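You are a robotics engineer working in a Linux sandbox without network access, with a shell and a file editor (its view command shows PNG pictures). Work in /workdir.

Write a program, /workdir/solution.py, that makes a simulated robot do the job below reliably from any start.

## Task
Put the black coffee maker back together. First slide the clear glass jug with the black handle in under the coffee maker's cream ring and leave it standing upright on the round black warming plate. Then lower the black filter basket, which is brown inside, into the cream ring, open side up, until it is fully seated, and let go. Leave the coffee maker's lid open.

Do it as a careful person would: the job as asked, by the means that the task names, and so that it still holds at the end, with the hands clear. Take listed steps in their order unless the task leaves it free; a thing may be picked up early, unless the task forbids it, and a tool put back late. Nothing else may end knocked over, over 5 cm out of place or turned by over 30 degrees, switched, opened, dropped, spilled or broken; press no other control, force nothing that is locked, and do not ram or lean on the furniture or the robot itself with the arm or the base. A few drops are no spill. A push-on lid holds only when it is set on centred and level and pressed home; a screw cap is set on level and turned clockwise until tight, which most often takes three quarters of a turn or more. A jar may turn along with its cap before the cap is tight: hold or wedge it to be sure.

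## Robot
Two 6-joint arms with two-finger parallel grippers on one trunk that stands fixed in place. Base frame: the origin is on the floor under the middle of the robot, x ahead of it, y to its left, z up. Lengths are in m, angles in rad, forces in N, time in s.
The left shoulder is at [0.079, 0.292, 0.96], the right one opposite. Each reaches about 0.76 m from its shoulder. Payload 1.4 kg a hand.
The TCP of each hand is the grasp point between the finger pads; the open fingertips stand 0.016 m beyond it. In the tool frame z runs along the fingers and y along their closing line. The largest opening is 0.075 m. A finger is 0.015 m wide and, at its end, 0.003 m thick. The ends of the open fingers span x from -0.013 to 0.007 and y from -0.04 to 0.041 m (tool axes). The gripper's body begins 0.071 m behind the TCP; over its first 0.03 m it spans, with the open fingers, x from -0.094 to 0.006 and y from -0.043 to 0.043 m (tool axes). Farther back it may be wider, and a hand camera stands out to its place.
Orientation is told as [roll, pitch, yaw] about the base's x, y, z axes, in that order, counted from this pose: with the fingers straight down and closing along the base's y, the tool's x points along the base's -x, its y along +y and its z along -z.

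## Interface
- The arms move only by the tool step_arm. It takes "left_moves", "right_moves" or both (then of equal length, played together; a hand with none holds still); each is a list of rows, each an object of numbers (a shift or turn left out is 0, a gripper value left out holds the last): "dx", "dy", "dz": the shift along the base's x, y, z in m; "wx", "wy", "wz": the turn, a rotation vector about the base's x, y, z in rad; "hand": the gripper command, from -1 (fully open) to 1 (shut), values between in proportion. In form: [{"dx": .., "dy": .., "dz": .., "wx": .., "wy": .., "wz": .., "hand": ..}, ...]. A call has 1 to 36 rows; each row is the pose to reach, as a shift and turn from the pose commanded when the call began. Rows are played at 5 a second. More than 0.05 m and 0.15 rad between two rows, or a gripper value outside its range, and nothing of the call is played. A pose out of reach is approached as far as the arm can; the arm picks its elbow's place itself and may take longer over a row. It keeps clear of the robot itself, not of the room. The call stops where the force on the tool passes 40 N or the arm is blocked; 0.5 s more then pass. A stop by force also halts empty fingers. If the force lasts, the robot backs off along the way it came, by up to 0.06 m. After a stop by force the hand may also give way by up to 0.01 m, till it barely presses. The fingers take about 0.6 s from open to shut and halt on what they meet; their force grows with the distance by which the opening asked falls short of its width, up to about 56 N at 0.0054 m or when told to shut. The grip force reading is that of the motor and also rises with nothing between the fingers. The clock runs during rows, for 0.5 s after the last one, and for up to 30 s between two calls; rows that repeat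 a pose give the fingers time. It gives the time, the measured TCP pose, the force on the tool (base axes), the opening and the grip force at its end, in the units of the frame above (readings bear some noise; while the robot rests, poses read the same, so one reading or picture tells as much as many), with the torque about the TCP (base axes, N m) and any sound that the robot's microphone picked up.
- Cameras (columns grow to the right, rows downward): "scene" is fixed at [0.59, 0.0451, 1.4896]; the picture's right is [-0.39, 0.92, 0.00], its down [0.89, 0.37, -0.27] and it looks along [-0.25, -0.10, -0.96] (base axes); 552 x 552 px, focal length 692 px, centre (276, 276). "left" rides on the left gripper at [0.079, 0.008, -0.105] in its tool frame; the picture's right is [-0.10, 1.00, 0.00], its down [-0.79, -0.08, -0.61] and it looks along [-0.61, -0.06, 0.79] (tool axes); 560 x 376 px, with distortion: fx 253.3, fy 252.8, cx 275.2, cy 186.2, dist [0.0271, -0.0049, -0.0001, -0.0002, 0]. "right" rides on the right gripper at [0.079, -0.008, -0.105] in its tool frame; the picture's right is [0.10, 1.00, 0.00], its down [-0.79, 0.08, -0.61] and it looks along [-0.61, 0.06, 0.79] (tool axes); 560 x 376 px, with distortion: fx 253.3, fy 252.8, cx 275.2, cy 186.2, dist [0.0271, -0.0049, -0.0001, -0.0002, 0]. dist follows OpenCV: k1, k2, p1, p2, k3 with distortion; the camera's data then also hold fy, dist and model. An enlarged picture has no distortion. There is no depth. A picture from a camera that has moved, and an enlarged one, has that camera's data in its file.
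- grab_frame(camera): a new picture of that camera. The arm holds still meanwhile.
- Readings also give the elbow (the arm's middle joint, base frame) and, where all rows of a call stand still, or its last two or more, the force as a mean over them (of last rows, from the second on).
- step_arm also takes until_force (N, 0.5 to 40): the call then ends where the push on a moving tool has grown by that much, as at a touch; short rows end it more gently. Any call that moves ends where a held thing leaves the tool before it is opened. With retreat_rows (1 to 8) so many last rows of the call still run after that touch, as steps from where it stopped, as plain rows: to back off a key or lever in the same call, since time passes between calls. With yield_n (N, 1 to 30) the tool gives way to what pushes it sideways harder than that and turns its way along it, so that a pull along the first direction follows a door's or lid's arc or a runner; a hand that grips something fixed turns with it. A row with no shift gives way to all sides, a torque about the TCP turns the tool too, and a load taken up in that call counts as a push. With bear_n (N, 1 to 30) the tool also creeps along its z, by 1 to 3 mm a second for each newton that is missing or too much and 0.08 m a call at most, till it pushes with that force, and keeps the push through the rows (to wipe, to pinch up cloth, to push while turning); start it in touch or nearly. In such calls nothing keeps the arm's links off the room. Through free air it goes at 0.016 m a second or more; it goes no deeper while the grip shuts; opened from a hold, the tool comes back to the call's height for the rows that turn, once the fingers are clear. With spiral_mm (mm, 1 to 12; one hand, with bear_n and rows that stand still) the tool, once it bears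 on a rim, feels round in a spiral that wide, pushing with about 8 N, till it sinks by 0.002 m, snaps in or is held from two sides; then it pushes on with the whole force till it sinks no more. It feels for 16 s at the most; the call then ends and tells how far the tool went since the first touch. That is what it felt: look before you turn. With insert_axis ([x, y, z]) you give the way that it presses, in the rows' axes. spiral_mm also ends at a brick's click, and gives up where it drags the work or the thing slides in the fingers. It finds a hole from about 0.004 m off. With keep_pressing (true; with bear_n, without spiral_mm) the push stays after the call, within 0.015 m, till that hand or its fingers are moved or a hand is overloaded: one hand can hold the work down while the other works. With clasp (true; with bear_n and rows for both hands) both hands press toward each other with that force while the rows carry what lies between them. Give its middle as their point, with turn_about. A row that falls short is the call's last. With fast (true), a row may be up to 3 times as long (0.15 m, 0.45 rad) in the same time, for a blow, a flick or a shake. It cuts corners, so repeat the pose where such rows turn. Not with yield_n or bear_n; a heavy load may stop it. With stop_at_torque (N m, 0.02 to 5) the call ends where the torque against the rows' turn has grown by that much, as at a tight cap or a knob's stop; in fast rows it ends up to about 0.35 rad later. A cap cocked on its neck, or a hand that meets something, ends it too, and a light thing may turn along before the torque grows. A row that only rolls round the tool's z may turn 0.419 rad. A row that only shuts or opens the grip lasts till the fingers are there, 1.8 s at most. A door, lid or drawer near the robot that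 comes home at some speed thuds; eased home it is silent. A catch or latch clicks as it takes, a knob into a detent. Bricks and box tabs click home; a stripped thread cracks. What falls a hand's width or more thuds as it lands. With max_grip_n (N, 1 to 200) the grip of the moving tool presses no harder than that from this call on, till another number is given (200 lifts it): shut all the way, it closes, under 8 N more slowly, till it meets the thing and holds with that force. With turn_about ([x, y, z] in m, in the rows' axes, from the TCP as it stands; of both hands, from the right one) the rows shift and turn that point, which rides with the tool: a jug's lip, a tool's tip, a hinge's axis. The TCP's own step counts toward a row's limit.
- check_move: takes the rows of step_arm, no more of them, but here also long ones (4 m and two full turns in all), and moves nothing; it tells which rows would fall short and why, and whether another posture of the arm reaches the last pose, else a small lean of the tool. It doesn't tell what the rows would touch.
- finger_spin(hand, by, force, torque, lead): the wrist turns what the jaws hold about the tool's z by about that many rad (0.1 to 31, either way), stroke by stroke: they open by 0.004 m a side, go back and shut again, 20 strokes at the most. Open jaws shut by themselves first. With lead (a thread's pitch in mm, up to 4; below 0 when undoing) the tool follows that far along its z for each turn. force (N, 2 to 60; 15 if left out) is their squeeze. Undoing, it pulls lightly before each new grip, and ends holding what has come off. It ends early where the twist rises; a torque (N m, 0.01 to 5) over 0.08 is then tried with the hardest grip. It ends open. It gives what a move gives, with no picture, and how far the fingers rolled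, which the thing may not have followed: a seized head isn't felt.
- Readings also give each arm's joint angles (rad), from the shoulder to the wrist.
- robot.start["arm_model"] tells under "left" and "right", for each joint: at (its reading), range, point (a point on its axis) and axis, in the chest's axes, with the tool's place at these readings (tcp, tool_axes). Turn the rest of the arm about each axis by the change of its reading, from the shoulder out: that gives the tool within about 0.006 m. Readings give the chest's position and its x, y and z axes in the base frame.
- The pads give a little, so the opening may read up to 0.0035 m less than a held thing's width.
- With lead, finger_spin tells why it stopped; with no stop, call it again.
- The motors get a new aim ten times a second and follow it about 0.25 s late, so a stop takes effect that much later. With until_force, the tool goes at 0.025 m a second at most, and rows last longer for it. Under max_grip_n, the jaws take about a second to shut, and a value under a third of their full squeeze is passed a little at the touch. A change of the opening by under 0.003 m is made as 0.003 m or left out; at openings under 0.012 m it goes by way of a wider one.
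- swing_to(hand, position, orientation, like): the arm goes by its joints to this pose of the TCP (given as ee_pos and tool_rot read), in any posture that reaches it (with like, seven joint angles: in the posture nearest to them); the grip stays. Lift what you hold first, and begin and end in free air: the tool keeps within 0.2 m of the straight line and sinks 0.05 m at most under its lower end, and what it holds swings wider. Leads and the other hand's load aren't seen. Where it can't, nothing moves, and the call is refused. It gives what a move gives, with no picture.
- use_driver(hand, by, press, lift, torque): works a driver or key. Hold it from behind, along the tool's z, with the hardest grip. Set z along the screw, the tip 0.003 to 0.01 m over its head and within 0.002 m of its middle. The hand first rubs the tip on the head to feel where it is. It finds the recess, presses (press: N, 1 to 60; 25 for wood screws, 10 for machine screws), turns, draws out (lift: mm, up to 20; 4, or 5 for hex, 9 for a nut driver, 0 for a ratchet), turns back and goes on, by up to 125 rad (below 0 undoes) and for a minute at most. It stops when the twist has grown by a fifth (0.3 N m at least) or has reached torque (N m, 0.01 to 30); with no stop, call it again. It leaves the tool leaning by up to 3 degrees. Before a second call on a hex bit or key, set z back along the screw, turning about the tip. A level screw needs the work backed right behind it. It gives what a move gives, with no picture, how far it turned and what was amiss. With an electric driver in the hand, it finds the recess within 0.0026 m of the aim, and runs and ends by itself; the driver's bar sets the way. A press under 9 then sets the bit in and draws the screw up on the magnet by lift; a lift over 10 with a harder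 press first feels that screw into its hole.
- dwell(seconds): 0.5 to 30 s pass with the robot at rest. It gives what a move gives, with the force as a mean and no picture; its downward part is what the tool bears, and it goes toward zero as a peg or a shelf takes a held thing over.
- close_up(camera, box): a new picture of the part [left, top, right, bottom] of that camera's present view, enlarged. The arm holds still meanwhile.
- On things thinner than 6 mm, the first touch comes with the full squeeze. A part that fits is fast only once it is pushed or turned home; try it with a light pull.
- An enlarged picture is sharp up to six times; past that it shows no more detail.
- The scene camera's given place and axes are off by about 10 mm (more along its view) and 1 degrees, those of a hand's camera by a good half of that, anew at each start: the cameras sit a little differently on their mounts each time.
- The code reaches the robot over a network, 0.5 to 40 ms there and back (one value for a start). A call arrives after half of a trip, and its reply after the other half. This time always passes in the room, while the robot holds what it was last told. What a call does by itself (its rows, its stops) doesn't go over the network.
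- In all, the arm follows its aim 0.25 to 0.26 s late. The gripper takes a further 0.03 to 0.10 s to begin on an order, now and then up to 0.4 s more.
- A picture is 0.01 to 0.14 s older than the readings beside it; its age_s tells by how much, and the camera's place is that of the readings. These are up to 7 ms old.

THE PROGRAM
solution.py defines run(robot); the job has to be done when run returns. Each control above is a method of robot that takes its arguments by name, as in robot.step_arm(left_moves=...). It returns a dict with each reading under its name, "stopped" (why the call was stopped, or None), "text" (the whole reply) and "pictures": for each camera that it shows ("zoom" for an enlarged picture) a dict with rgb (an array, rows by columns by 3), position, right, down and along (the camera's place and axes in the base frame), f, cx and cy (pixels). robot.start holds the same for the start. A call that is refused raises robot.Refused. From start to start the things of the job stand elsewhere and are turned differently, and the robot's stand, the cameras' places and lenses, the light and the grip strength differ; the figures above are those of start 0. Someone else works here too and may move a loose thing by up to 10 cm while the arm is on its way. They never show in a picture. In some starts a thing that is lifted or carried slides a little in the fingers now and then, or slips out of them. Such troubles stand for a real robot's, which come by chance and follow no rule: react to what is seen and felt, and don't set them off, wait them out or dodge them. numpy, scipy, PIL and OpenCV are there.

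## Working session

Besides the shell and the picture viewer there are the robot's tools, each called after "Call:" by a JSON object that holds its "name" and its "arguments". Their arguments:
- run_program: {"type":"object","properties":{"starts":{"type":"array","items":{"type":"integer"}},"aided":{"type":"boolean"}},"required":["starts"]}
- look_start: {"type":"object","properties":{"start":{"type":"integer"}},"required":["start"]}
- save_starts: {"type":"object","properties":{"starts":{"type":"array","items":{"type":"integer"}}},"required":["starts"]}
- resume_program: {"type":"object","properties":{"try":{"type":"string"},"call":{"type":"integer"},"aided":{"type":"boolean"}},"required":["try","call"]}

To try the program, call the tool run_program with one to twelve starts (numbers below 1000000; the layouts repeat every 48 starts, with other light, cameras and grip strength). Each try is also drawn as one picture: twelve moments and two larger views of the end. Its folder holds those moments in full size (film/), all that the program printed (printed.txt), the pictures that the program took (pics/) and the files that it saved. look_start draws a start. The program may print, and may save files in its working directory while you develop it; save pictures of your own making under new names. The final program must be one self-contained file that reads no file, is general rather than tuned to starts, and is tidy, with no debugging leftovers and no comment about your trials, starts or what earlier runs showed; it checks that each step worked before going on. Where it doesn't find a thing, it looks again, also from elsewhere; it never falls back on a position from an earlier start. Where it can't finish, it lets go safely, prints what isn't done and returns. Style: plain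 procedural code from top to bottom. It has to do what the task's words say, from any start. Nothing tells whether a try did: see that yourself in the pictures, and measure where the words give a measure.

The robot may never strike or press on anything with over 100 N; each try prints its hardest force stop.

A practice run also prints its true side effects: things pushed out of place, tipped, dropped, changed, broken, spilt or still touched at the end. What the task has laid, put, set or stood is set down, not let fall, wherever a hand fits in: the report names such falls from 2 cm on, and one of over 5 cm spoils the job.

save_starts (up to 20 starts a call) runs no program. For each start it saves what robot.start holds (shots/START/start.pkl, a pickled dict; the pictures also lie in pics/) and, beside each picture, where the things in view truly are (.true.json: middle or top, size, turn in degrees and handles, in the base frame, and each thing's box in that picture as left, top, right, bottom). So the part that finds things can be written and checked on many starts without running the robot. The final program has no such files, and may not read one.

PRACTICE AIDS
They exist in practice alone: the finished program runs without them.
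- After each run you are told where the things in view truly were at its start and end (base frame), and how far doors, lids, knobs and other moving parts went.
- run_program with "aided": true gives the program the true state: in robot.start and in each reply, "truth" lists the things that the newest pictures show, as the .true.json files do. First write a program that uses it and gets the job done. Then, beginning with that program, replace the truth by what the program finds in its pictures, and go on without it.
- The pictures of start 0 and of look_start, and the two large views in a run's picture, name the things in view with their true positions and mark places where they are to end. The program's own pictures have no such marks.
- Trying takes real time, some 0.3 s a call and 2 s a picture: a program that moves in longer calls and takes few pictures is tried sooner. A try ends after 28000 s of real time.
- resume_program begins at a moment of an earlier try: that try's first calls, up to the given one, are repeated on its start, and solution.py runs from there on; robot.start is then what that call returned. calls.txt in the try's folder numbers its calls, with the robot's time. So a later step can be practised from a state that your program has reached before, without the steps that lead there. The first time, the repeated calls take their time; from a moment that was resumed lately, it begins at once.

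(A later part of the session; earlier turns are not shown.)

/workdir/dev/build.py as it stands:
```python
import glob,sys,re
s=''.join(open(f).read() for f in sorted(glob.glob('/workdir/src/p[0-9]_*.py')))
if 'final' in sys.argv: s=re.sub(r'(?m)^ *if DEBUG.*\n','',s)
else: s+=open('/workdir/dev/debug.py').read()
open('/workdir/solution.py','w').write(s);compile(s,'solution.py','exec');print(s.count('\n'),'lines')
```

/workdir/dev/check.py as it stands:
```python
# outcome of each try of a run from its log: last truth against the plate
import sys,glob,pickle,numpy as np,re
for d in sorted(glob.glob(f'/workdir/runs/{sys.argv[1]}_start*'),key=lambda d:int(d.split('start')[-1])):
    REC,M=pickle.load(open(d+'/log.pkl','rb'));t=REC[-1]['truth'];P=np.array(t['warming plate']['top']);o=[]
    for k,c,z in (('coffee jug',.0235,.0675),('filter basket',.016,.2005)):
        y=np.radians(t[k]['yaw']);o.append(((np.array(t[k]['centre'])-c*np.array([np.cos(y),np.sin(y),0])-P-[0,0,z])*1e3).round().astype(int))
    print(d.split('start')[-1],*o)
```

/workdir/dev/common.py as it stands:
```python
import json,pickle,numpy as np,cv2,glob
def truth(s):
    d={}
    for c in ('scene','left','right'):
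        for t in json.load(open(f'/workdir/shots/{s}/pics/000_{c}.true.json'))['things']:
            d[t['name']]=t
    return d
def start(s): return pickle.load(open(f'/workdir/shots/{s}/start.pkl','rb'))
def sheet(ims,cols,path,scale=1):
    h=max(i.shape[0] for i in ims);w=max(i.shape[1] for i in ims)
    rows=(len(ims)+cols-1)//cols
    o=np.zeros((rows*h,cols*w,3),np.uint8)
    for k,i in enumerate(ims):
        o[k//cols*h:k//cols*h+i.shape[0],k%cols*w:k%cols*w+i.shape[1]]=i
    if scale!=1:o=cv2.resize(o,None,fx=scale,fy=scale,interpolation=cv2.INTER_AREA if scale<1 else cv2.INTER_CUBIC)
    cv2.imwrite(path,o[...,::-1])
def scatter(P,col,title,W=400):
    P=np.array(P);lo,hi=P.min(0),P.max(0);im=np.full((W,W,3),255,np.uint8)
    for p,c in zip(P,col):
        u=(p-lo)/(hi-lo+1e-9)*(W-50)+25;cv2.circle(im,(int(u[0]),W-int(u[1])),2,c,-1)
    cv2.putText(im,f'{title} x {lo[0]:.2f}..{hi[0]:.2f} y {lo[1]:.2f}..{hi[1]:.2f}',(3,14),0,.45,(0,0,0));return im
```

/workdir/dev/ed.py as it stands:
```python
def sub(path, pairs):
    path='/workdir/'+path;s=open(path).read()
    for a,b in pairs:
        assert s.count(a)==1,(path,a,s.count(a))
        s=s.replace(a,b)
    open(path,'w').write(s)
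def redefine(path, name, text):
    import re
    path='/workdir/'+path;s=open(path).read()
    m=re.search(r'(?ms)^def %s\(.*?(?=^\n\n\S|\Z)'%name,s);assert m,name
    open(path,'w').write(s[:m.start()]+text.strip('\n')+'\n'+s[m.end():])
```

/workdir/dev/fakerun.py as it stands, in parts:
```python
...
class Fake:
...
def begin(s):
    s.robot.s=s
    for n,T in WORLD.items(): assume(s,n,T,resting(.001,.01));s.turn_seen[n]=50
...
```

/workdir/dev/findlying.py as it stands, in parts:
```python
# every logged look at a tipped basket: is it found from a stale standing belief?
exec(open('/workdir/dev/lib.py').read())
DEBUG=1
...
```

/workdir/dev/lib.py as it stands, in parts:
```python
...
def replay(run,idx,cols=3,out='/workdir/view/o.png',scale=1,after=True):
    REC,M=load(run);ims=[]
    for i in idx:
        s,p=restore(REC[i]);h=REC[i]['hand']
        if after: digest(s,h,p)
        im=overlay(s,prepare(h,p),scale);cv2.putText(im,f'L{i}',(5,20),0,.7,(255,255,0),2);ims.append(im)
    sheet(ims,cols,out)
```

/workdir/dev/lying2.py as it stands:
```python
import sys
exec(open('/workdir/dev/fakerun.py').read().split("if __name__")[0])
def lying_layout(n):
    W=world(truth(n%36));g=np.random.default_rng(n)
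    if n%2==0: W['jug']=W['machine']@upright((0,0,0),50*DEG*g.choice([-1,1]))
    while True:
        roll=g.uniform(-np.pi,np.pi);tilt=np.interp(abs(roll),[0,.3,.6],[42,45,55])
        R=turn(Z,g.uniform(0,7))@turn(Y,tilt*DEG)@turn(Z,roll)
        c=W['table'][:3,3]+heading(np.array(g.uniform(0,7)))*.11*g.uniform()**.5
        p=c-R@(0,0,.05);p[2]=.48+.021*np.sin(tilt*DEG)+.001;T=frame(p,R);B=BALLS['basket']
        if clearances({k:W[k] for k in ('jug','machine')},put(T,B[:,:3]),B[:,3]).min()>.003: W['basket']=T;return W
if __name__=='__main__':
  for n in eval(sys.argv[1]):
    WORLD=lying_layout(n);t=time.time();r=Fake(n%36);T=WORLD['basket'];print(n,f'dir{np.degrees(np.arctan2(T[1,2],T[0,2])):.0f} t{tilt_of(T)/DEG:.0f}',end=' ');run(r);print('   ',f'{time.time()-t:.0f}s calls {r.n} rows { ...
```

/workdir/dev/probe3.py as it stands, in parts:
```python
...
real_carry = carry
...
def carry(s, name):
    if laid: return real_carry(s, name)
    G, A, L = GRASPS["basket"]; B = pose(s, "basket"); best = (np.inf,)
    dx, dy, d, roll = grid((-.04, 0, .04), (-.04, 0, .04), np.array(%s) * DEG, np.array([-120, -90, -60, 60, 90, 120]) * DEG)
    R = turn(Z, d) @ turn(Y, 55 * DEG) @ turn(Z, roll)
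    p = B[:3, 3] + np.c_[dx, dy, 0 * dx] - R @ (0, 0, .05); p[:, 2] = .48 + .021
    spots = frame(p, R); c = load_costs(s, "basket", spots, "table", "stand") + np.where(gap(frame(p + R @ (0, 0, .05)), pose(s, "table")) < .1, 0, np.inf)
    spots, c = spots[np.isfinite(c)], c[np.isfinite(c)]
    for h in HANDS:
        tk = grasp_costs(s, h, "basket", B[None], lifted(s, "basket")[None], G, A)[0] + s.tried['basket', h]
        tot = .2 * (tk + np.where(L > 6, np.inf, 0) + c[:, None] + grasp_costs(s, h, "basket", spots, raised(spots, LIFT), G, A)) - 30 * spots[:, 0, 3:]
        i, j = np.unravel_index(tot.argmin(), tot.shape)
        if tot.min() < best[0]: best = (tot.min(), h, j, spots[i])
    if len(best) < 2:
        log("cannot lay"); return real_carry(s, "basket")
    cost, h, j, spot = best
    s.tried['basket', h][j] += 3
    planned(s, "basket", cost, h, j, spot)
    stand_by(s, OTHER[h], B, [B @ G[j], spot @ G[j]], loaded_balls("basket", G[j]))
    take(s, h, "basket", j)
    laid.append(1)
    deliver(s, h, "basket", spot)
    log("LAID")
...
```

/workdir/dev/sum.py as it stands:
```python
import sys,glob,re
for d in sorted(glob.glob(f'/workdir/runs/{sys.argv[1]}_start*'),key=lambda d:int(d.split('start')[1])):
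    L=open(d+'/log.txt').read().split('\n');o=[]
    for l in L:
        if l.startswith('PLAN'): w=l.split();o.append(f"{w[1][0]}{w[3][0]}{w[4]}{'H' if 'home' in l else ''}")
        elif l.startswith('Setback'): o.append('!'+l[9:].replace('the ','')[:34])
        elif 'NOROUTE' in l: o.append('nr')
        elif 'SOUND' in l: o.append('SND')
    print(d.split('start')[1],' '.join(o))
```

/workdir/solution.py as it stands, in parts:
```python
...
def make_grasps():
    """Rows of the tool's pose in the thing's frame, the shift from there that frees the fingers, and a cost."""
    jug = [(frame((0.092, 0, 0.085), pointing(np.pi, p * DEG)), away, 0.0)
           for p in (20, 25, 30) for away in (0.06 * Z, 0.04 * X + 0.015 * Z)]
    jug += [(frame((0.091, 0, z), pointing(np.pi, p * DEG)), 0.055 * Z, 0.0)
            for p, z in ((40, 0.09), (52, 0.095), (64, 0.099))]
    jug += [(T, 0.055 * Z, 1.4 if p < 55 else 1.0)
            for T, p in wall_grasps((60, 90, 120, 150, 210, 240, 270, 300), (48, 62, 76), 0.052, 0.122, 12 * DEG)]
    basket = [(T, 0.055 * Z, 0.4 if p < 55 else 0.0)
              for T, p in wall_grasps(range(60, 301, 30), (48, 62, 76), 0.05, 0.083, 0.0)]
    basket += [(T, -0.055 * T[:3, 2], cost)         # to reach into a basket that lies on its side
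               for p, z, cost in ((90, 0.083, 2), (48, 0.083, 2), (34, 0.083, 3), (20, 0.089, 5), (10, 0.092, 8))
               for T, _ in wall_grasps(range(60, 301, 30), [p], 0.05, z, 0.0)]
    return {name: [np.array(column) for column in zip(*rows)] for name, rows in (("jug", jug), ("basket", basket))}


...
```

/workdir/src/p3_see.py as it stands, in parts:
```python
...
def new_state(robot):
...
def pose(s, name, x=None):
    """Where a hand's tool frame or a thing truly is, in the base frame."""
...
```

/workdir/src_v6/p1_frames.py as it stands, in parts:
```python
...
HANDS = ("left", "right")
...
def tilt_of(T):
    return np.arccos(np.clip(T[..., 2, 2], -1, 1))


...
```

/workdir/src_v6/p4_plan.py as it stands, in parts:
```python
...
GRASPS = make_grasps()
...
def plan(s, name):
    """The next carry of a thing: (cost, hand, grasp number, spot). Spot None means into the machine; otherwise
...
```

Call:
{"name": "run_program", "arguments": {"starts": [0,8,1,7], "aided": true}}

```text
start 0: the program ran to its end; ended at 350 s after 198 calls; force stops 0; side effects: none; picture: runs/029_start0/film.png
truly, at the start (base frame, m): coffee jug middle [0.421, -0.201, 0.547], turned -135.0 degrees; warming plate top [0.556, 0.168, 0.449], turned -115.0 degrees; filter basket middle [0.5, -0.035, 0.526], turned 143.0 degrees; basket holder top [0.556, 0.168, 0.603], turned -115.0 degrees; coffee maker switch middle [0.478, 0.204, 0.639], turned to 0.0 degrees (shut 0.0, open 50.0); radiator valve middle [0.584, -0.357, 0.668], turned to 0.0 degrees (shut 0.0, open 250.0); coffee maker lid middle [0.713, 0.094, 0.819], turned to 100.0 degrees (shut 0.0, open 100.0); high side table middle [0.453, -0.099, 0.239], turned -135.0 degrees
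truly, at the end (base frame, m): coffee jug middle [0.537, 0.152, 0.517], turned -146.0 degrees; filter basket middle [0.543, 0.174, 0.65], turned 155.0 degrees; basket holder top [0.556, 0.168, 0.603], turned -115.0 degrees; coffee maker switch middle [0.478, 0.204, 0.639], turned to 0.0 degrees (shut 0.0, open 50.0); radiator valve middle [0.584, -0.357, 0.668], turned to 0.0 degrees (shut 0.0, open 250.0); high side table middle [0.453, -0.099, 0.239], turned -135.0 degrees; coffee maker lid middle [0.713, 0.094, 0.819], turned to 100.0 degrees (shut 0.0, open 100.0); coffee maker middle [0.592, 0.151, 0.561], turned -115.0 degrees; low side table middle [0.594, 0.17, 0.209], turned -135.0 degrees
truly, parts that move: coffee maker switch turns from 0 (shut) to 50 (open) degrees: 0 at the start, 0 to 0 on the way, 0 at the end; radiator valve turns from 0 (shut) to 250 (open) degrees: 0 at the start, 0 to 0 on the way, 0 at the end; coffee maker lid turns from 0 (shut) to 100 (open) degrees: 100 at the start, 100 to 100 on the way, 100 at the end
Done.
real 799 cpu 107

start 8: the program ran to its end; ended at 281 s after 87 calls; force stops 0; side effects: none; picture: runs/029_start8/film.png
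truly, at the start (base frame, m): coffee jug middle [0.484, -0.195, 0.547], turned 45.0 degrees; warming plate top [0.556, 0.168, 0.449], turned -115.0 degrees; filter basket middle [0.455, -0.025, 0.526], turned -135.0 degrees; basket holder top [0.556, 0.168, 0.603], turned -115.0 degrees; coffee maker switch middle [0.478, 0.204, 0.639], turned to 0.0 degrees (shut 0.0, open 50.0); radiator valve middle [0.584, -0.357, 0.668], turned to 0.0 degrees (shut 0.0, open 250.0); coffee maker lid middle [0.713, 0.094, 0.819], turned to 100.0 degrees (shut 0.0, open 100.0); high side table middle [0.453, -0.099, 0.239], turned -135.0 degrees
truly, at the end (base frame, m): coffee jug middle [0.484, -0.195, 0.547], turned 45.0 degrees; warming plate top [0.556, 0.168, 0.449], turned -115.0 degrees; filter basket middle [0.35, -0.122, 0.528], turned -25.0 degrees; coffee maker switch middle [0.478, 0.204, 0.639], turned to 0.0 degrees (shut 0.0, open 50.0); radiator valve middle [0.584, -0.357, 0.668], turned to 0.0 degrees (shut 0.0, open 250.0); high side table middle [0.453, -0.099, 0.239], turned -135.0 degrees; coffee maker middle [0.592, 0.151, 0.561], turned -115.0 degrees; coffee maker lid middle [0.713, 0.094, 0.819], turned to 100.0 degrees (shut 0.0, open 100.0); low side table middle [0.594, 0.17, 0.209], turned -135.0 degrees
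truly, parts that move: coffee maker switch turns from 0 (shut) to 50 (open) degrees: 0 at the start, 0 to 0 on the way, 0 at the end; radiator valve turns from 0 (shut) to 250 (open) degrees: 0 at the start, 0 to 0 on the way, 0 at the end; coffee maker lid turns from 0 (shut) to 100 (open) degrees: 100 at the start, 100 to 100 on the way, 100 at the end
Setback: the basket cannot be set down as it is held now
Not seen: basket
Not done, as not in the coffee maker: jug, basket
real 645 cpu 152

start 1: the program ran to its end; ended at 515 s after 268 calls; force stops 0; side effects: none; picture: runs/029_start1/film.png
truly, at the start (base frame, m): coffee jug middle [0.421, -0.201, 0.547], turned -135.0 degrees; warming plate top [0.556, 0.168, 0.449], turned -115.0 degrees; filter basket middle [0.476, -0.014, 0.526], turned 140.0 degrees; basket holder top [0.556, 0.168, 0.603], turned -115.0 degrees; coffee maker switch middle [0.478, 0.204, 0.639], turned to 0.0 degrees (shut 0.0, open 50.0); radiator valve middle [0.584, -0.357, 0.668], turned to 0.0 degrees (shut 0.0, open 250.0); coffee maker lid middle [0.713, 0.094, 0.819], turned to 100.0 degrees (shut 0.0, open 100.0)
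truly, at the end (base frame, m): coffee jug middle [0.535, 0.156, 0.517], turned -156.0 degrees; filter basket middle [0.551, 0.18, 0.65], turned 120.0 degrees; coffee maker switch middle [0.478, 0.204, 0.639], turned to 0.0 degrees (shut 0.0, open 50.0); radiator valve middle [0.584, -0.357, 0.668], turned to 0.0 degrees (shut 0.0, open 250.0); high side table middle [0.453, -0.099, 0.239], turned -135.0 degrees; coffee maker middle [0.592, 0.151, 0.561], turned -115.0 degrees; coffee maker lid middle [0.713, 0.094, 0.819], turned to 100.0 degrees (shut 0.0, open 100.0); low side table middle [0.594, 0.17, 0.209], turned -135.0 degrees
truly, parts that move: coffee maker switch turns from 0 (shut) to 50 (open) degrees: 0 at the start, 0 to 0 on the way, 0 at the end; radiator valve turns from 0 (shut) to 250 (open) degrees: 0 at the start, 0 to 0 on the way, 0 at the end; coffee maker lid turns from 0 (shut) to 100 (open) degrees: 100 at the start, 100 to 100 on the way, 100 at the end
Setback: stopped in row 10 (left hand): the held thing left the tool; the commanded pose is now the measured one
Setback: stopped in row 4 (left hand): the held thing left the tool; the commanded pose is now the measured one
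Done.
real 1296 cpu 167

start 7: the program ran to its end; ended at 366 s after 192 calls; force stops 0; side effects: none; picture: runs/029_start7/film.png
truly, at the start (base frame, m): coffee jug middle [0.522, -0.175, 0.547], turned 41.0 degrees; warming plate top [0.556, 0.168, 0.449], turned -115.0 degrees; filter basket middle [0.416, -0.021, 0.526], turned 138.0 degrees; basket holder top [0.556, 0.168, 0.603], turned -115.0 degrees; coffee maker switch middle [0.478, 0.204, 0.639], turned to 0.0 degrees (shut 0.0, open 50.0); radiator valve middle [0.584, -0.357, 0.668], turned to 0.0 degrees (shut 0.0, open 250.0); coffee maker lid middle [0.713, 0.094, 0.819], turned to 100.0 degrees (shut 0.0, open 100.0); high side table middle [0.453, -0.099, 0.239], turned -135.0 degrees
truly, at the end (base frame, m): coffee jug middle [0.541, 0.148, 0.517], turned -140.0 degrees; filter basket middle [0.551, 0.18, 0.65], turned 126.0 degrees; basket holder top [0.556, 0.168, 0.603], turned -115.0 degrees; coffee maker switch middle [0.478, 0.204, 0.639], turned to 0.0 degrees (shut 0.0, open 50.0); radiator valve middle [0.584, -0.357, 0.668], turned to 0.0 degrees (shut 0.0, open 250.0); high side table middle [0.453, -0.099, 0.239], turned -135.0 degrees; coffee maker middle [0.592, 0.151, 0.561], turned -115.0 degrees; coffee maker lid middle [0.713, 0.094, 0.819], turned to 100.0 degrees (shut 0.0, open 100.0); low side table middle [0.594, 0.17, 0.209], turned -135.0 degrees
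truly, parts that move: coffee maker switch turns from 0 (shut) to 50 (open) degrees: 0 at the start, 0 to 0 on the way, 0 at the end; radiator valve turns from 0 (shut) to 250 (open) degrees: 0 at the start, 0 to 0 on the way, 0 at the end; coffee maker lid turns from 0 (shut) to 100 (open) degrees: 100 at the start, 100 to 100 on the way, 100 at the end
Setback: the jug is not where it was
Done.
real 847 cpu 108
```

```bash
cd /workdir && python dev/sum.py 029 | cut -c1-300; grep -n "PLAN\|^L\|Setback\|LAID" runs/029_start8/log.txt | cut -c1-135 | sed -n '5,52p'; echo; grep -n -B7 -A2 STOPPED runs/029_start1/log.txt | cut -c1-135
```

```text
0 bl#111 bl#79 jr#8 jl#4H bl#16H
1 bl#113 bl#99 jr#8 jl#2H !stopped in row 10 (left hand): hel jl#8 !stopped in row 4 (left hand): held jl#7 jl#4H bl#22H
7 bl#93 bl#99 jr#31 jl#4H !jug is not where it was jl#5H bl#22H
8 br#118 !basket cannot be set down as it is br#118
7:PLAN basket -12.6 right #118 az-150 p20 [ 0.423 -0.037] -60
10:L4 c7 r F0.83/135/73 b0.95/133/3 j0.82/85/43 M[-6 -3]-1 J[-12 -2 0]2 t0/0 B[-8 -1 0]-1 t0/0
12:L5 c9 r F0.67/103/82 b0.86/63/3 j0.85/59/10 M[-6 -3]-1 J[-11 -3 0]1 t0/0 B[-8 -1 0]-1 t0/0
15:L6 c12 r F0.84/156/72 b0.78/44/0 j- M[-6 -3]-1 J[-12 -3 0]1 t0/0 B[-8 -1 0]-1 t0/0
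17:L7 c15 l F0.84/248/49 b0.89/69/0 j0.85/116/46 M[-6 -3]-1 J[-12 -5 0]-1 t0/0 Bh[-9 -4 -1]-0 t1/2
18:L8 c16 r F0.77/102/35 b0.76/35/0 j- M[-6 -3]-1 J[-12 -5 0]-1 t0/0 Bh[-8 -2 0]-0 t1/2
20:L9 c18 l F0.82/285/44 b0.82/63/3 j- M[-6 -3]-1 J[-11 -5 0]-1 t0/0 Bh[-8 -2 2]-0 t53/52
21:L10 c19 r F0.79/90/27 b0.37/-17/0 j- M[-7 -3]-1 J[-11 -5 0]-1 t0/0 Bh[-9 -3 1]-0 t53/51
22:Setback: the basket cannot be set down as it is held now
23:L11 c20 r F0.77/87/23 b0.48/-2/0 j- M[-7 -3]-1 J[-11 -5 0]-1 t0/0 Bh[-9 -4 1]-0 t53/51
25:L12 c22 l F0.85/531/74 b0.92/118/0 j0.79/74/0 M[-7 -3]-1 J[-9 -4 0]-1 t0/0 Bh[-9 -3 1]-1 t52/51
26:PLAN basket 8.6 right #118 az-150 p20 [ 0.325 -0.1  ] -30
29:L13 c25 r F0.73/34/-9 b0.54/5/0 j- M[-7 -3]-1 J[-9 -4 0]-1 t0/0 Bh[-14 -9 4]-3 t27/27
31:L14 c27 l F0.86/214/69 b0.84/154/-4 j0.80/171/52 M[-7 -3]0 J[-9 -6 0]-0 t0/0 Bh[-11 -3 1]-4 t3/3
32:L15 c28 r F0.69/16/3 b0.56/11/0 j- M[-7 -3]0 J[-9 -6 0]-0 t0/0 Bh[-6 -1 3]-3 t5/3
41:L16 c38 r F0.54/23/11 b0.20/-83/-6 j- M[-7 -3]0 J[-9 -6 0]-0 t0/0 B[-10 16 -2]-5 t0/21
42:L17 c39 l F0.83/175/33 b0.45/-22/-4 j0.79/167/52 M[-7 -3]0 J[-9 -7 0]-0 t0/0 B[-10 16 -2]-5 t0/21
44:L18 c41 r F0.78/402/42 b- j0.88/162/47 M[-7 -3]0 J[-11 -3 0]-0 t0/0 B[-10 16 -2]-5 t0/21
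46:L19 c43 l F0.84/469/76 b0.47/-11/-5 j0.81/134/16 M[-7 -3]-0 J[-9 -7 0]-1 t0/0 B[-10 16 -2]-5 t0/21
48:L20 c45 r F0.80/330/16 b0.52/6/-1 j- M[-7 -3]-0 J[-9 -7 0]-1 t0/0 B[-10 16 -2]-5 t0/21
50:L21 c47 l F0.82/450/81 b0.43/-34/-5 j0.81/98/0 M[-7 -3]-1 J[-10 -9 0]-1 t0/0 B[-10 16 -2]-5 t0/21
52:L22 c49 r F0.79/281/68 b- j0.83/178/50 M[-7 -3]-1 J[-11 -2 0]-1 t0/0 B[-10 16 -2]-5 t0/21
54:L23 c51 l F0.77/349/46 b- j- M[-7 -3]-1 J[-11 -2 0]-1 t0/0 B[-10 16 -2]-5 t0/21
56:L24 c53 r F0.80/328/50 b0.58/13/-2 j0.88/113/35 M[-7 -3]-1 J[-11 -3 0]-0 t0/0 B[-10 16 -2]-5 t0/21
58:L25 c55 l F0.85/487/69 b0.43/-26/-4 j0.82/138/11 M[-7 -3]-1 J[-10 -7 0]-1 t0/0 B[-10 16 -2]-5 t0/21
60:L26 c57 r F0.77/383/50 b- j0.88/162/49 M[-7 -3]-1 J[-11 -2 0]-0 t0/0 B[-10 16 -2]-5 t0/21
62:L27 c59 l F0.84/475/72 b0.42/-32/-10 j0.83/143/11 M[-7 -3]-1 J[-9 -6 0]-0 t0/0 B[-10 16 -2]-5 t0/21
64:L28 c61 r F0.82/357/23 b0.51/4/-1 j- M[-7 -3]-1 J[-9 -6 0]-0 t0/0 B[-10 16 -2]-5 t0/21
66:L29 c63 l F0.83/445/82 b0.41/-46/4 j0.81/108/0 M[-7 -3]-1 J[-10 -9 0]-0 t0/0 B[-10 16 -2]-5 t0/21
68:L30 c65 r F0.81/307/79 b- j0.79/165/52 M[-7 -3]-1 J[-11 -2 0]-0 t0/0 B[-10 16 -2]-5 t0/21
70:L31 c67 l F0.77/349/38 b- j- M[-7 -3]-1 J[-11 -2 0]-0 t0/0 B[-10 16 -2]-5 t0/21
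72:L32 c69 r F0.79/326/51 b0.52/2/0 j0.90/112/35 M[-7 -3]-1 J[-11 -3 0]-0 t0/0 B[-10 16 -2]-5 t0/21
74:L33 c71 l F0.84/475/71 b0.45/-18/-5 j0.82/136/10 M[-7 -3]-1 J[-10 -7 0]-1 t0/0 B[-10 16 -2]-5 t0/21
76:L34 c73 r F0.78/401/56 b- j0.86/160/48 M[-7 -3]-1 J[-11 -2 0]-0 t0/0 B[-10 16 -2]-5 t0/21
78:L35 c75 l F0.85/489/79 b0.48/-8/-3 j0.82/147/14 M[-7 -3]-1 J[-10 -6 0]-0 t0/0 B[-10 16 -2]-5 t0/21
80:L36 c77 r F0.83/408/27 b0.57/20/-2 j- M[-7 -3]-1 J[-10 -6 0]-0 t0/0 B[-10 16 -2]-5 t0/21
82:L37 c79 l F0.83/447/83 b0.45/-23/-7 j0.80/100/0 M[-7 -3]-1 J[-10 -8 0]-1 t0/0 B[-10 16 -2]-5 t0/21
84:L38 c81 r F0.81/311/80 b- j0.79/166/52 M[-7 -3]-1 J[-11 -2 0]-1 t0/0 B[-10 16 -2]-5 t0/21
86:L39 c83 l F0.78/363/39 b- j- M[-7 -3]-1 J[-11 -2 0]-1 t0/0 B[-10 16 -2]-5 t0/21
88:L40 c85 r F0.78/316/52 b- j0.91/120/40 M[-7 -3]-1 J[-11 -3 0]-0 t0/0 B[-10 16 -2]-5 t0/21
90:L41 c87 l F0.85/480/78 b0.43/-25/-8 j0.80/129/15 M[-7 -3]-1 J[-10 -7 0]-1 t0/0 B[-10 16 -2]-5 t0/21

118-  m l7 [2 0 2] 0.4 F [-2  2  5] w 0.044 
119-L46 c118 l F0.67/29/35 b- j0.92/139/17 M[-2 -6]-1 J[-2 -5 0]-1 t0/0 B[-6 -3 1]-1 t0/0
120-  m l8 [ 1 -1 -2] 0.2 F [-2  1  4] w 0.044 
121-L47 c120 l F0.60/28/31 b- j0.89/123/28 M[-2 -6]-1 J[-1 -6 1]-1 t0/0 B[-6 -3 1]-1 t0/0
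122-  m l8 [ 2  0 -1] 0.9 F [ 2 -2 -8] w 0.0143 
123-L48 c123 r F0.76/216/78 b0.91/105/14 j0.80/162/22 M[-2 -6]-0 Jh[-5 -5 -1]-1 t0/1 B[-6 -3 1]-1 t0/0
124-L49 c124 l F0.58/20/27 b- j0.78/100/27 M[-2 -6]-0 Jh[-3 -6 1]-1 t1/1 B[-6 -3 1]-1 t0/0
125:   STOPPED stopped in row 10 (left hand): the held thing left the tool; the commanded pose is now the measured one
126-Setback: stopped in row 10 (left hand): the held thing left the tool; the commanded pose is now the measured one
127-  m l7 [-2 -1 -2] 0.4 F [ 2  0 -5] w 0.0443 
--
138-L54 c137 l F0.72/179/49 b0.71/35/14 j0.77/112/34 M[-2 -6]-0 J[-2 -4 0]-1 t0/0 B[-4 -2 0]-0 t0/0
139-  m l2 [ 1  0 -1] 0.1 F [ 0 -1 -1] w 0.044 
140-  m l7 [-1  1  1] 0.2 F [-4  3  4] w 0.044 
141-L55 c140 l F0.69/112/50 b0.78/50/14 j0.89/106/26 M[-2 -6]-0 J[-2 -4 0]-0 t0/0 B[-6 -2 0]-1 t0/0
142-  m l8 [ 1  0 -3] 0.2 F [ 3 -2 -8] w 0.0152 
143-L56 c143 r F0.84/301/12 b0.84/157/12 j0.85/211/28 M[-2 -6]-1 Jh[-4 -2 -1]-0 t0/0 B[-6 -2 0]-1 t0/0
144-L57 c144 l F0.74/154/73 b0.77/48/15 j0.84/97/25 M[-2 -6]-1 Jh[-4 -3 1]-1 t0/0 B[-6 -2 0]-1 t0/0
145:   STOPPED stopped in row 4 (left hand): the held thing left the tool; the commanded pose is now the measured one
146-Setback: stopped in row 4 (left hand): the held thing left the tool; the commanded pose is now the measured one
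147-  m l7 [-2 -1 -3] 0.4 F [ 3 -3 -2] w 0.0437 
```

```bash
cd /workdir && sed -n '31,41p' runs/029_start8/log.txt | cut -c1-135; python - <<'E'
exec(open('/workdir/dev/lib.py').read())
replay('029_start8',[8,10,14,15,16,17],cols=3)
E
```

```text
L14 c27 l F0.86/214/69 b0.84/154/-4 j0.80/171/52 M[-7 -3]0 J[-9 -6 0]-0 t0/0 Bh[-11 -3 1]-4 t3/3
L15 c28 r F0.69/16/3 b0.56/11/0 j- M[-7 -3]0 J[-9 -6 0]-0 t0/0 Bh[-6 -1 3]-3 t5/3
  m r4 [-3  0  1] 0.9 F [-1  2 -4] w 0.0054 
  m r2 [3 1 1] 0.6 F [ 1 -1  2] w 0.0054 
  m r2 [1 0 0] 0.2 F [1 1 0] w 0.0054 
  m r3 [ 1  0 -1] 0.6 F [0 0 1] w 0.0054 
  m r3 [3 2 2] 0.9 F [-1  0  4] w 0.0052 
  m r3 [0 1 1] 0.9 F [-1  0  2] w 0.0052 
  m r8 [-7 -3 -3] 1.6 F [-1  2 -2] w 0.0445 
  m r2 [3 0 0] 0.4 F [-1  0 -2] w 0.0445 
L16 c38 r F0.54/23/11 b0.20/-83/-6 j- M[-7 -3]0 J[-9 -6 0]-0 t0/0 B[-10 16 -2]-5 t0/21
```

View /workdir/view/o.png

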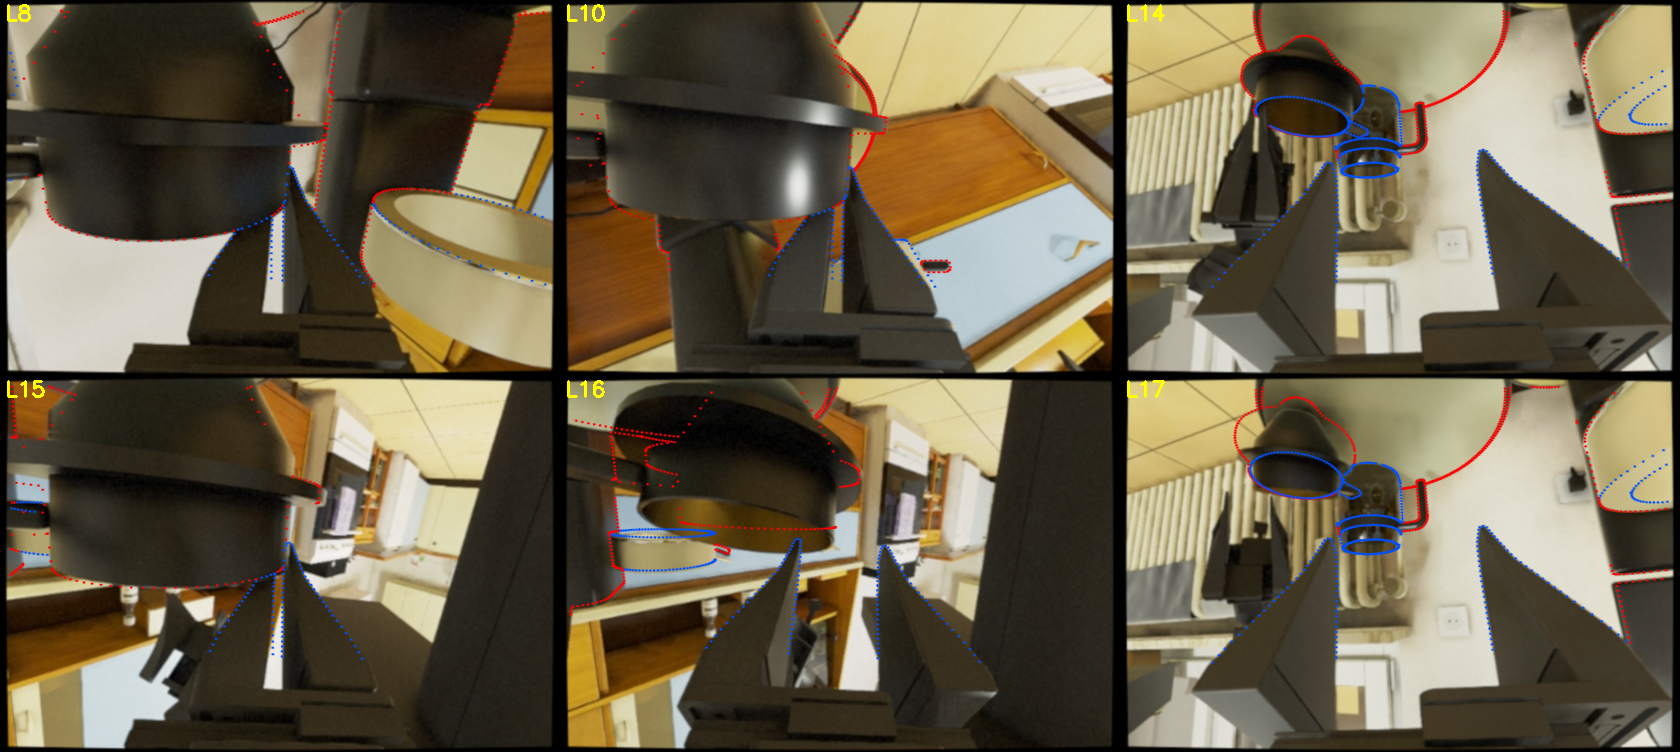

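```bash
cd /workdir && python - <<'E'
exec(open('dev/ed.py').read())
sub('src/p4_plan.py',[("""    basket += [(T, -0.055 * T[:3, 2], cost)         # to reach""","""    basket += [(T, 0.025 * Z - 0.035 * T[:3, 2], cost)      # to reach""")])
E
cat > /tmp/why.py <<'E'
exec(open('/workdir/dev/lying2.py').read().split("if __name__=='__main__':\n  for")[0])
o=[]
for n in eval(sys.argv[1]):
    WORLD=lying_layout(n);r=Fake(n%36);s=new_state(r);begin(s);c=plan(s,'basket')
    o.append(f'{n}:{c[0]:.0f}/p{np.degrees(np.arcsin(-GRASPS["basket"][0][c[2]][2,2])):.0f}')
print(*o)
E
export OMP_NUM_THREADS=1; python /tmp/why.py "[0,40,56,60,96,116,156,176,192,200,220,236,288,336,364,376]" > /tmp/a.txt & python /tmp/why.py "[2,78,126,154,174,178,214,226,230,262,266,306,318,326,378]" > /tmp/b.txt; wait; cat /tmp/a.txt /tmp/b.txt
```

```text
0:inf/p48 40:12/p10 56:8/p20 60:12/p10 96:12/p10 116:12/p10 156:8/p20 176:8/p20 192:12/p10 200:12/p10 220:8/p20 236:8/p20 288:8/p20 336:9/p20 364:8/p20 376:9/p20
2:8/p20 78:5/p90 126:9/p20 154:8/p20 174:8/p20 178:8/p20 214:9/p20 226:9/p20 230:12/p10 262:8/p20 266:8/p20 306:9/p20 318:12/p10 326:8/p20 378:8/p20
```

```bash
cd /workdir && python - <<'E'
exec(open('dev/ed.py').read())
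sub('dev/probe3.py',[("""    if laid: return real_carry(s, name)
""","""    if laid:
        lie = tilt_of(pose(s, "basket")) > .5 and not s.parent["basket"]
        if lie:
            lim = 8 if pose(s, "jug")[0, 3] > .46 else 5
            kept = {h: s.tried["basket", h].copy() for h in HANDS}
            for h in HANDS: s.tried["basket", h][GRASPS["basket"][2] < lim] += 15
            try: return real_carry(s, "basket")
            finally:
                for h in HANDS: s.tried["basket", h] = kept[h]
        return real_carry(s, name)
""")])
E
python dev/probe3.py "[10,20,30]"
```

```text
1581 lines
```

Call:
{"name": "run_program", "arguments": {"starts": [0,8,7], "aided": true}}

```text
start 0: the program ran to its end; ended at 349 s after 189 calls; force stops 0; side effects: none; picture: runs/030_start0/film.png
truly, at the start (base frame, m): coffee jug middle [0.421, -0.201, 0.547], turned -135.0 degrees; warming plate top [0.556, 0.168, 0.449], turned -115.0 degrees; filter basket middle [0.5, -0.035, 0.526], turned 143.0 degrees; basket holder top [0.556, 0.168, 0.603], turned -115.0 degrees; coffee maker switch middle [0.478, 0.204, 0.639], turned to 0.0 degrees (shut 0.0, open 50.0); radiator valve middle [0.584, -0.357, 0.668], turned to 0.0 degrees (shut 0.0, open 250.0); coffee maker lid middle [0.713, 0.094, 0.819], turned to 100.0 degrees (shut 0.0, open 100.0); high side table middle [0.453, -0.099, 0.239], turned -135.0 degrees
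truly, at the end (base frame, m): coffee jug middle [0.538, 0.154, 0.517], turned -145.0 degrees; filter basket middle [0.544, 0.175, 0.65], turned 152.0 degrees; basket holder top [0.556, 0.168, 0.603], turned -115.0 degrees; coffee maker switch middle [0.478, 0.204, 0.639], turned to 0.0 degrees (shut 0.0, open 50.0); radiator valve middle [0.584, -0.357, 0.668], turned to 0.0 degrees (shut 0.0, open 250.0); high side table middle [0.453, -0.099, 0.239], turned -135.0 degrees; coffee maker lid middle [0.713, 0.094, 0.819], turned to 100.0 degrees (shut 0.0, open 100.0); coffee maker middle [0.592, 0.151, 0.561], turned -115.0 degrees; low side table middle [0.594, 0.17, 0.209], turned -135.0 degrees
truly, parts that move: coffee maker switch turns from 0 (shut) to 50 (open) degrees: 0 at the start, 0 to 0 on the way, 0 at the end; radiator valve turns from 0 (shut) to 250 (open) degrees: 0 at the start, 0 to 0 on the way, 0 at the end; coffee maker lid turns from 0 (shut) to 100 (open) degrees: 100 at the start, 100 to 100 on the way, 100 at the end
Done.
real 854 cpu 113

start 8: the program ran to its end; ended at 347 s after 198 calls; force stops 0; side effects: none; picture: runs/030_start8/film.png
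truly, at the start (base frame, m): coffee jug middle [0.484, -0.195, 0.547], turned 45.0 degrees; warming plate top [0.556, 0.168, 0.449], turned -115.0 degrees; filter basket middle [0.455, -0.025, 0.526], turned -135.0 degrees; basket holder top [0.556, 0.168, 0.603], turned -115.0 degrees; coffee maker switch middle [0.478, 0.204, 0.639], turned to 0.0 degrees (shut 0.0, open 50.0); radiator valve middle [0.584, -0.357, 0.668], turned to 0.0 degrees (shut 0.0, open 250.0); coffee maker lid middle [0.713, 0.094, 0.819], turned to 100.0 degrees (shut 0.0, open 100.0); high side table middle [0.453, -0.099, 0.239], turned -135.0 degrees
truly, at the end (base frame, m): coffee jug middle [0.54, 0.153, 0.517], turned -145.0 degrees; filter basket middle [0.548, 0.177, 0.65], turned 143.0 degrees; coffee maker switch middle [0.478, 0.204, 0.639], turned to 0.0 degrees (shut 0.0, open 50.0); radiator valve middle [0.584, -0.357, 0.668], turned to 0.0 degrees (shut 0.0, open 250.0); high side table middle [0.453, -0.099, 0.239], turned -135.0 degrees; coffee maker lid middle [0.713, 0.094, 0.819], turned to 100.0 degrees (shut 0.0, open 100.0); coffee maker middle [0.592, 0.151, 0.561], turned -115.0 degrees; low side table middle [0.594, 0.17, 0.209], turned -135.0 degrees
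truly, parts that move: coffee maker switch turns from 0 (shut) to 50 (open) degrees: 0 at the start, 0 to 0 on the way, 0 at the end; radiator valve turns from 0 (shut) to 250 (open) degrees: 0 at the start, 0 to 0 on the way, 0 at the end; coffee maker lid turns from 0 (shut) to 100 (open) degrees: 100 at the start, 100 to 100 on the way, 100 at the end
Setback: no clear way for the basket
Done.
real 825 cpu 105

start 7: the program ran to its end; ended at 487 s after 227 calls; force stops 0; side effects: none; picture: runs/030_start7/film.png
truly, at the start (base frame, m): coffee jug middle [0.522, -0.175, 0.547], turned 41.0 degrees; warming plate top [0.556, 0.168, 0.449], turned -115.0 degrees; filter basket middle [0.416, -0.021, 0.526], turned 138.0 degrees; basket holder top [0.556, 0.168, 0.603], turned -115.0 degrees; coffee maker switch middle [0.478, 0.204, 0.639], turned to 0.0 degrees (shut 0.0, open 50.0); radiator valve middle [0.584, -0.357, 0.668], turned to 0.0 degrees (shut 0.0, open 250.0); coffee maker lid middle [0.713, 0.094, 0.819], turned to 100.0 degrees (shut 0.0, open 100.0); high side table middle [0.453, -0.099, 0.239], turned -135.0 degrees
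truly, at the end (base frame, m): coffee jug middle [0.538, 0.15, 0.517], turned -139.0 degrees; filter basket middle [0.545, 0.174, 0.65], turned 155.0 degrees; basket holder top [0.556, 0.168, 0.603], turned -115.0 degrees; coffee maker switch middle [0.478, 0.204, 0.639], turned to 0.0 degrees (shut 0.0, open 50.0); radiator valve middle [0.584, -0.357, 0.668], turned to 0.0 degrees (shut 0.0, open 250.0); high side table middle [0.453, -0.099, 0.239], turned -135.0 degrees; coffee maker lid middle [0.713, 0.094, 0.819], turned to 100.0 degrees (shut 0.0, open 100.0); coffee maker middle [0.592, 0.151, 0.561], turned -115.0 degrees; low side table middle [0.594, 0.17, 0.209], turned -135.0 degrees
truly, parts that move: coffee maker switch turns from 0 (shut) to 50 (open) degrees: 0 at the start, 0 to 0 on the way, 0 at the end; radiator valve turns from 0 (shut) to 250 (open) degrees: 0 at the start, 0 to 0 on the way, 0 at the end; coffee maker lid turns from 0 (shut) to 100 (open) degrees: 100 at the start, 100 to 100 on the way, 100 at the end
Setback: the jug is not where it was
Setback: the jug is not where it was
Done.
real 1159 cpu 190
```

```bash
cd /workdir && python dev/check.py 030; for n in 0 8 7; do grep -h "PLAN\|Setback" runs/030_start$n/log.txt | cut -c1-60 | tr '\n' '|'; echo; done; grep -n -B5 -A3 "is not where" runs/030_start7/log.txt | cut -c1-135
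```

```text
0 [ 1 -1  1] [ 2 -1  1]
7 [ 0 -3  1] [ 4 -1  1]
8 [ 3 -2  1] [ 5 -1  1]
PLAN basket -13.7 left #111 az90 p20 [ 0.467 -0.111] 138|PLAN basket 10.3 left #113 az120 p20 [ 0.323 -0.102] 45|PLAN jug 4.0 right #8 az0 p64 [ 0.486 -0.18 ] 105|PLAN jug 0.9 left #4 az0 p30 home|PLAN basket 0.4 left #10 az90 p62 home|
PLAN basket -13.4 right #120 az-120 p20 [ 0.46  -0.061] -98|Setback: no clear way for the basket|PLAN basket 4.4 right #4 az60 p62 [ 0.335 -0.137] 165|PLAN jug 4.8 right #31 az150 p60 [ 0.492 -0.1  ] 135|PLAN jug 0.8 left #4 az0 p30 home|PLAN basket 0.4 left #4 az60 p62 home|
PLAN basket -12.6 left #115 az150 p20 [ 0.42  -0.057] 120|PLAN basket 13.6 right #135 az180 p10 [ 0.327 -0.141] 165|PLAN basket 4.4 left #49 az-60 p62 [ 0.344 -0.174] 150|PLAN jug 4.8 right #10 az60 p60 [ 0.517 -0.149] 120|Setback: the jug is not where it was|PLAN jug 4.3 right #8 az0 p64 [ 0.462 -0.066] 135|Setback: the jug is not where it was|PLAN jug 4.6 right #11 az60 p72 [ 0.462 -0.066] 135|PLAN jug 0.8 left #4 az0 p30 home|PLAN basket 0.4 left #43 az-90 p62 home|
104-L40 c103 l F0.67/27/19 b0.92/114/0 j0.78/164/36 M[-9 -8]-1 J[-14 -10 -1]-1 t0/0 B[-14 -4 1]-1 t0/0
105-  m r15 [1 1 4] 0.4 F [-3 -2  2] w 0.044 
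106-L41 c105 r F0.79/411/94 b- j0.84/128/7 M[-9 -8]-1 J[-14 -7 0]-1 t0/0 B[-14 -4 1]-1 t0/0
107-  m r6 [-1  0 -1] 0.3 F [-3 -2  4] w 0.044 
108-L42 c107 r F0.66/169/46 b- j0.83/122/2 M[-8 -8]-1 J[-11 -8 1]-7 t0/0 B[-14 -4 1]-1 t0/0
109:Setback: the jug is not where it was
110-  m r13 [ 0  2 -1] 0.3 F [ 3  0 -1] w 0.075 
111-L43 c109 r F0.86/572/147 b0.91/118/6 j0.85/187/-5 M[-8 -8]-1 J[-10 -9 1]-9 t0/0 B[-13 -3 1]-0 t0/0
112-  m l14 [-1  1 -2] 0.6 F [-4  0  2] w 0.075 
113-L44 c111 l F0.77/379/51 b0.81/134/0 j0.65/60/17 M[-8 -8]-1 J[-44 -45 0]-166 t0/0 B[-13 -5 1]-2 t0/0
114-PLAN jug 4.3 right #8 az0 p64 [ 0.462 -0.066] 135
115-  m l16 [ 0  0 -1] 0.8 F [-1 -1  1] w 0.075 
116-L45 c113 l F0.81/185/53 b0.72/105/6 j0.75/139/35 M[-9 -8]-1 J[-12 -9 0]1 t0/0 B[-13 -3 1]-1 t0/0
117:Setback: the jug is not where it was
118-  m r10 [ 0  1 -1] 0.5 F [-4 -2  1] w 0.075 
119-L46 c115 r F0.80/434/53 b- j0.82/160/10 M[-9 -8]-1 J[-13 -7 0]-0 t0/0 B[-13 -3 0]-1 t0/0
120-  m l15 [ 1 -1  1] 0.5 F [2 1 0] w 0.075 
```

```bash
cd /workdir && rm -rf src_v7 && cp -r src src_v7 && python dev/build.py && df -h /workdir | tail -1
```

```text
1581 lines
/dev/vda        252G  6.8G   75G   9% /
```

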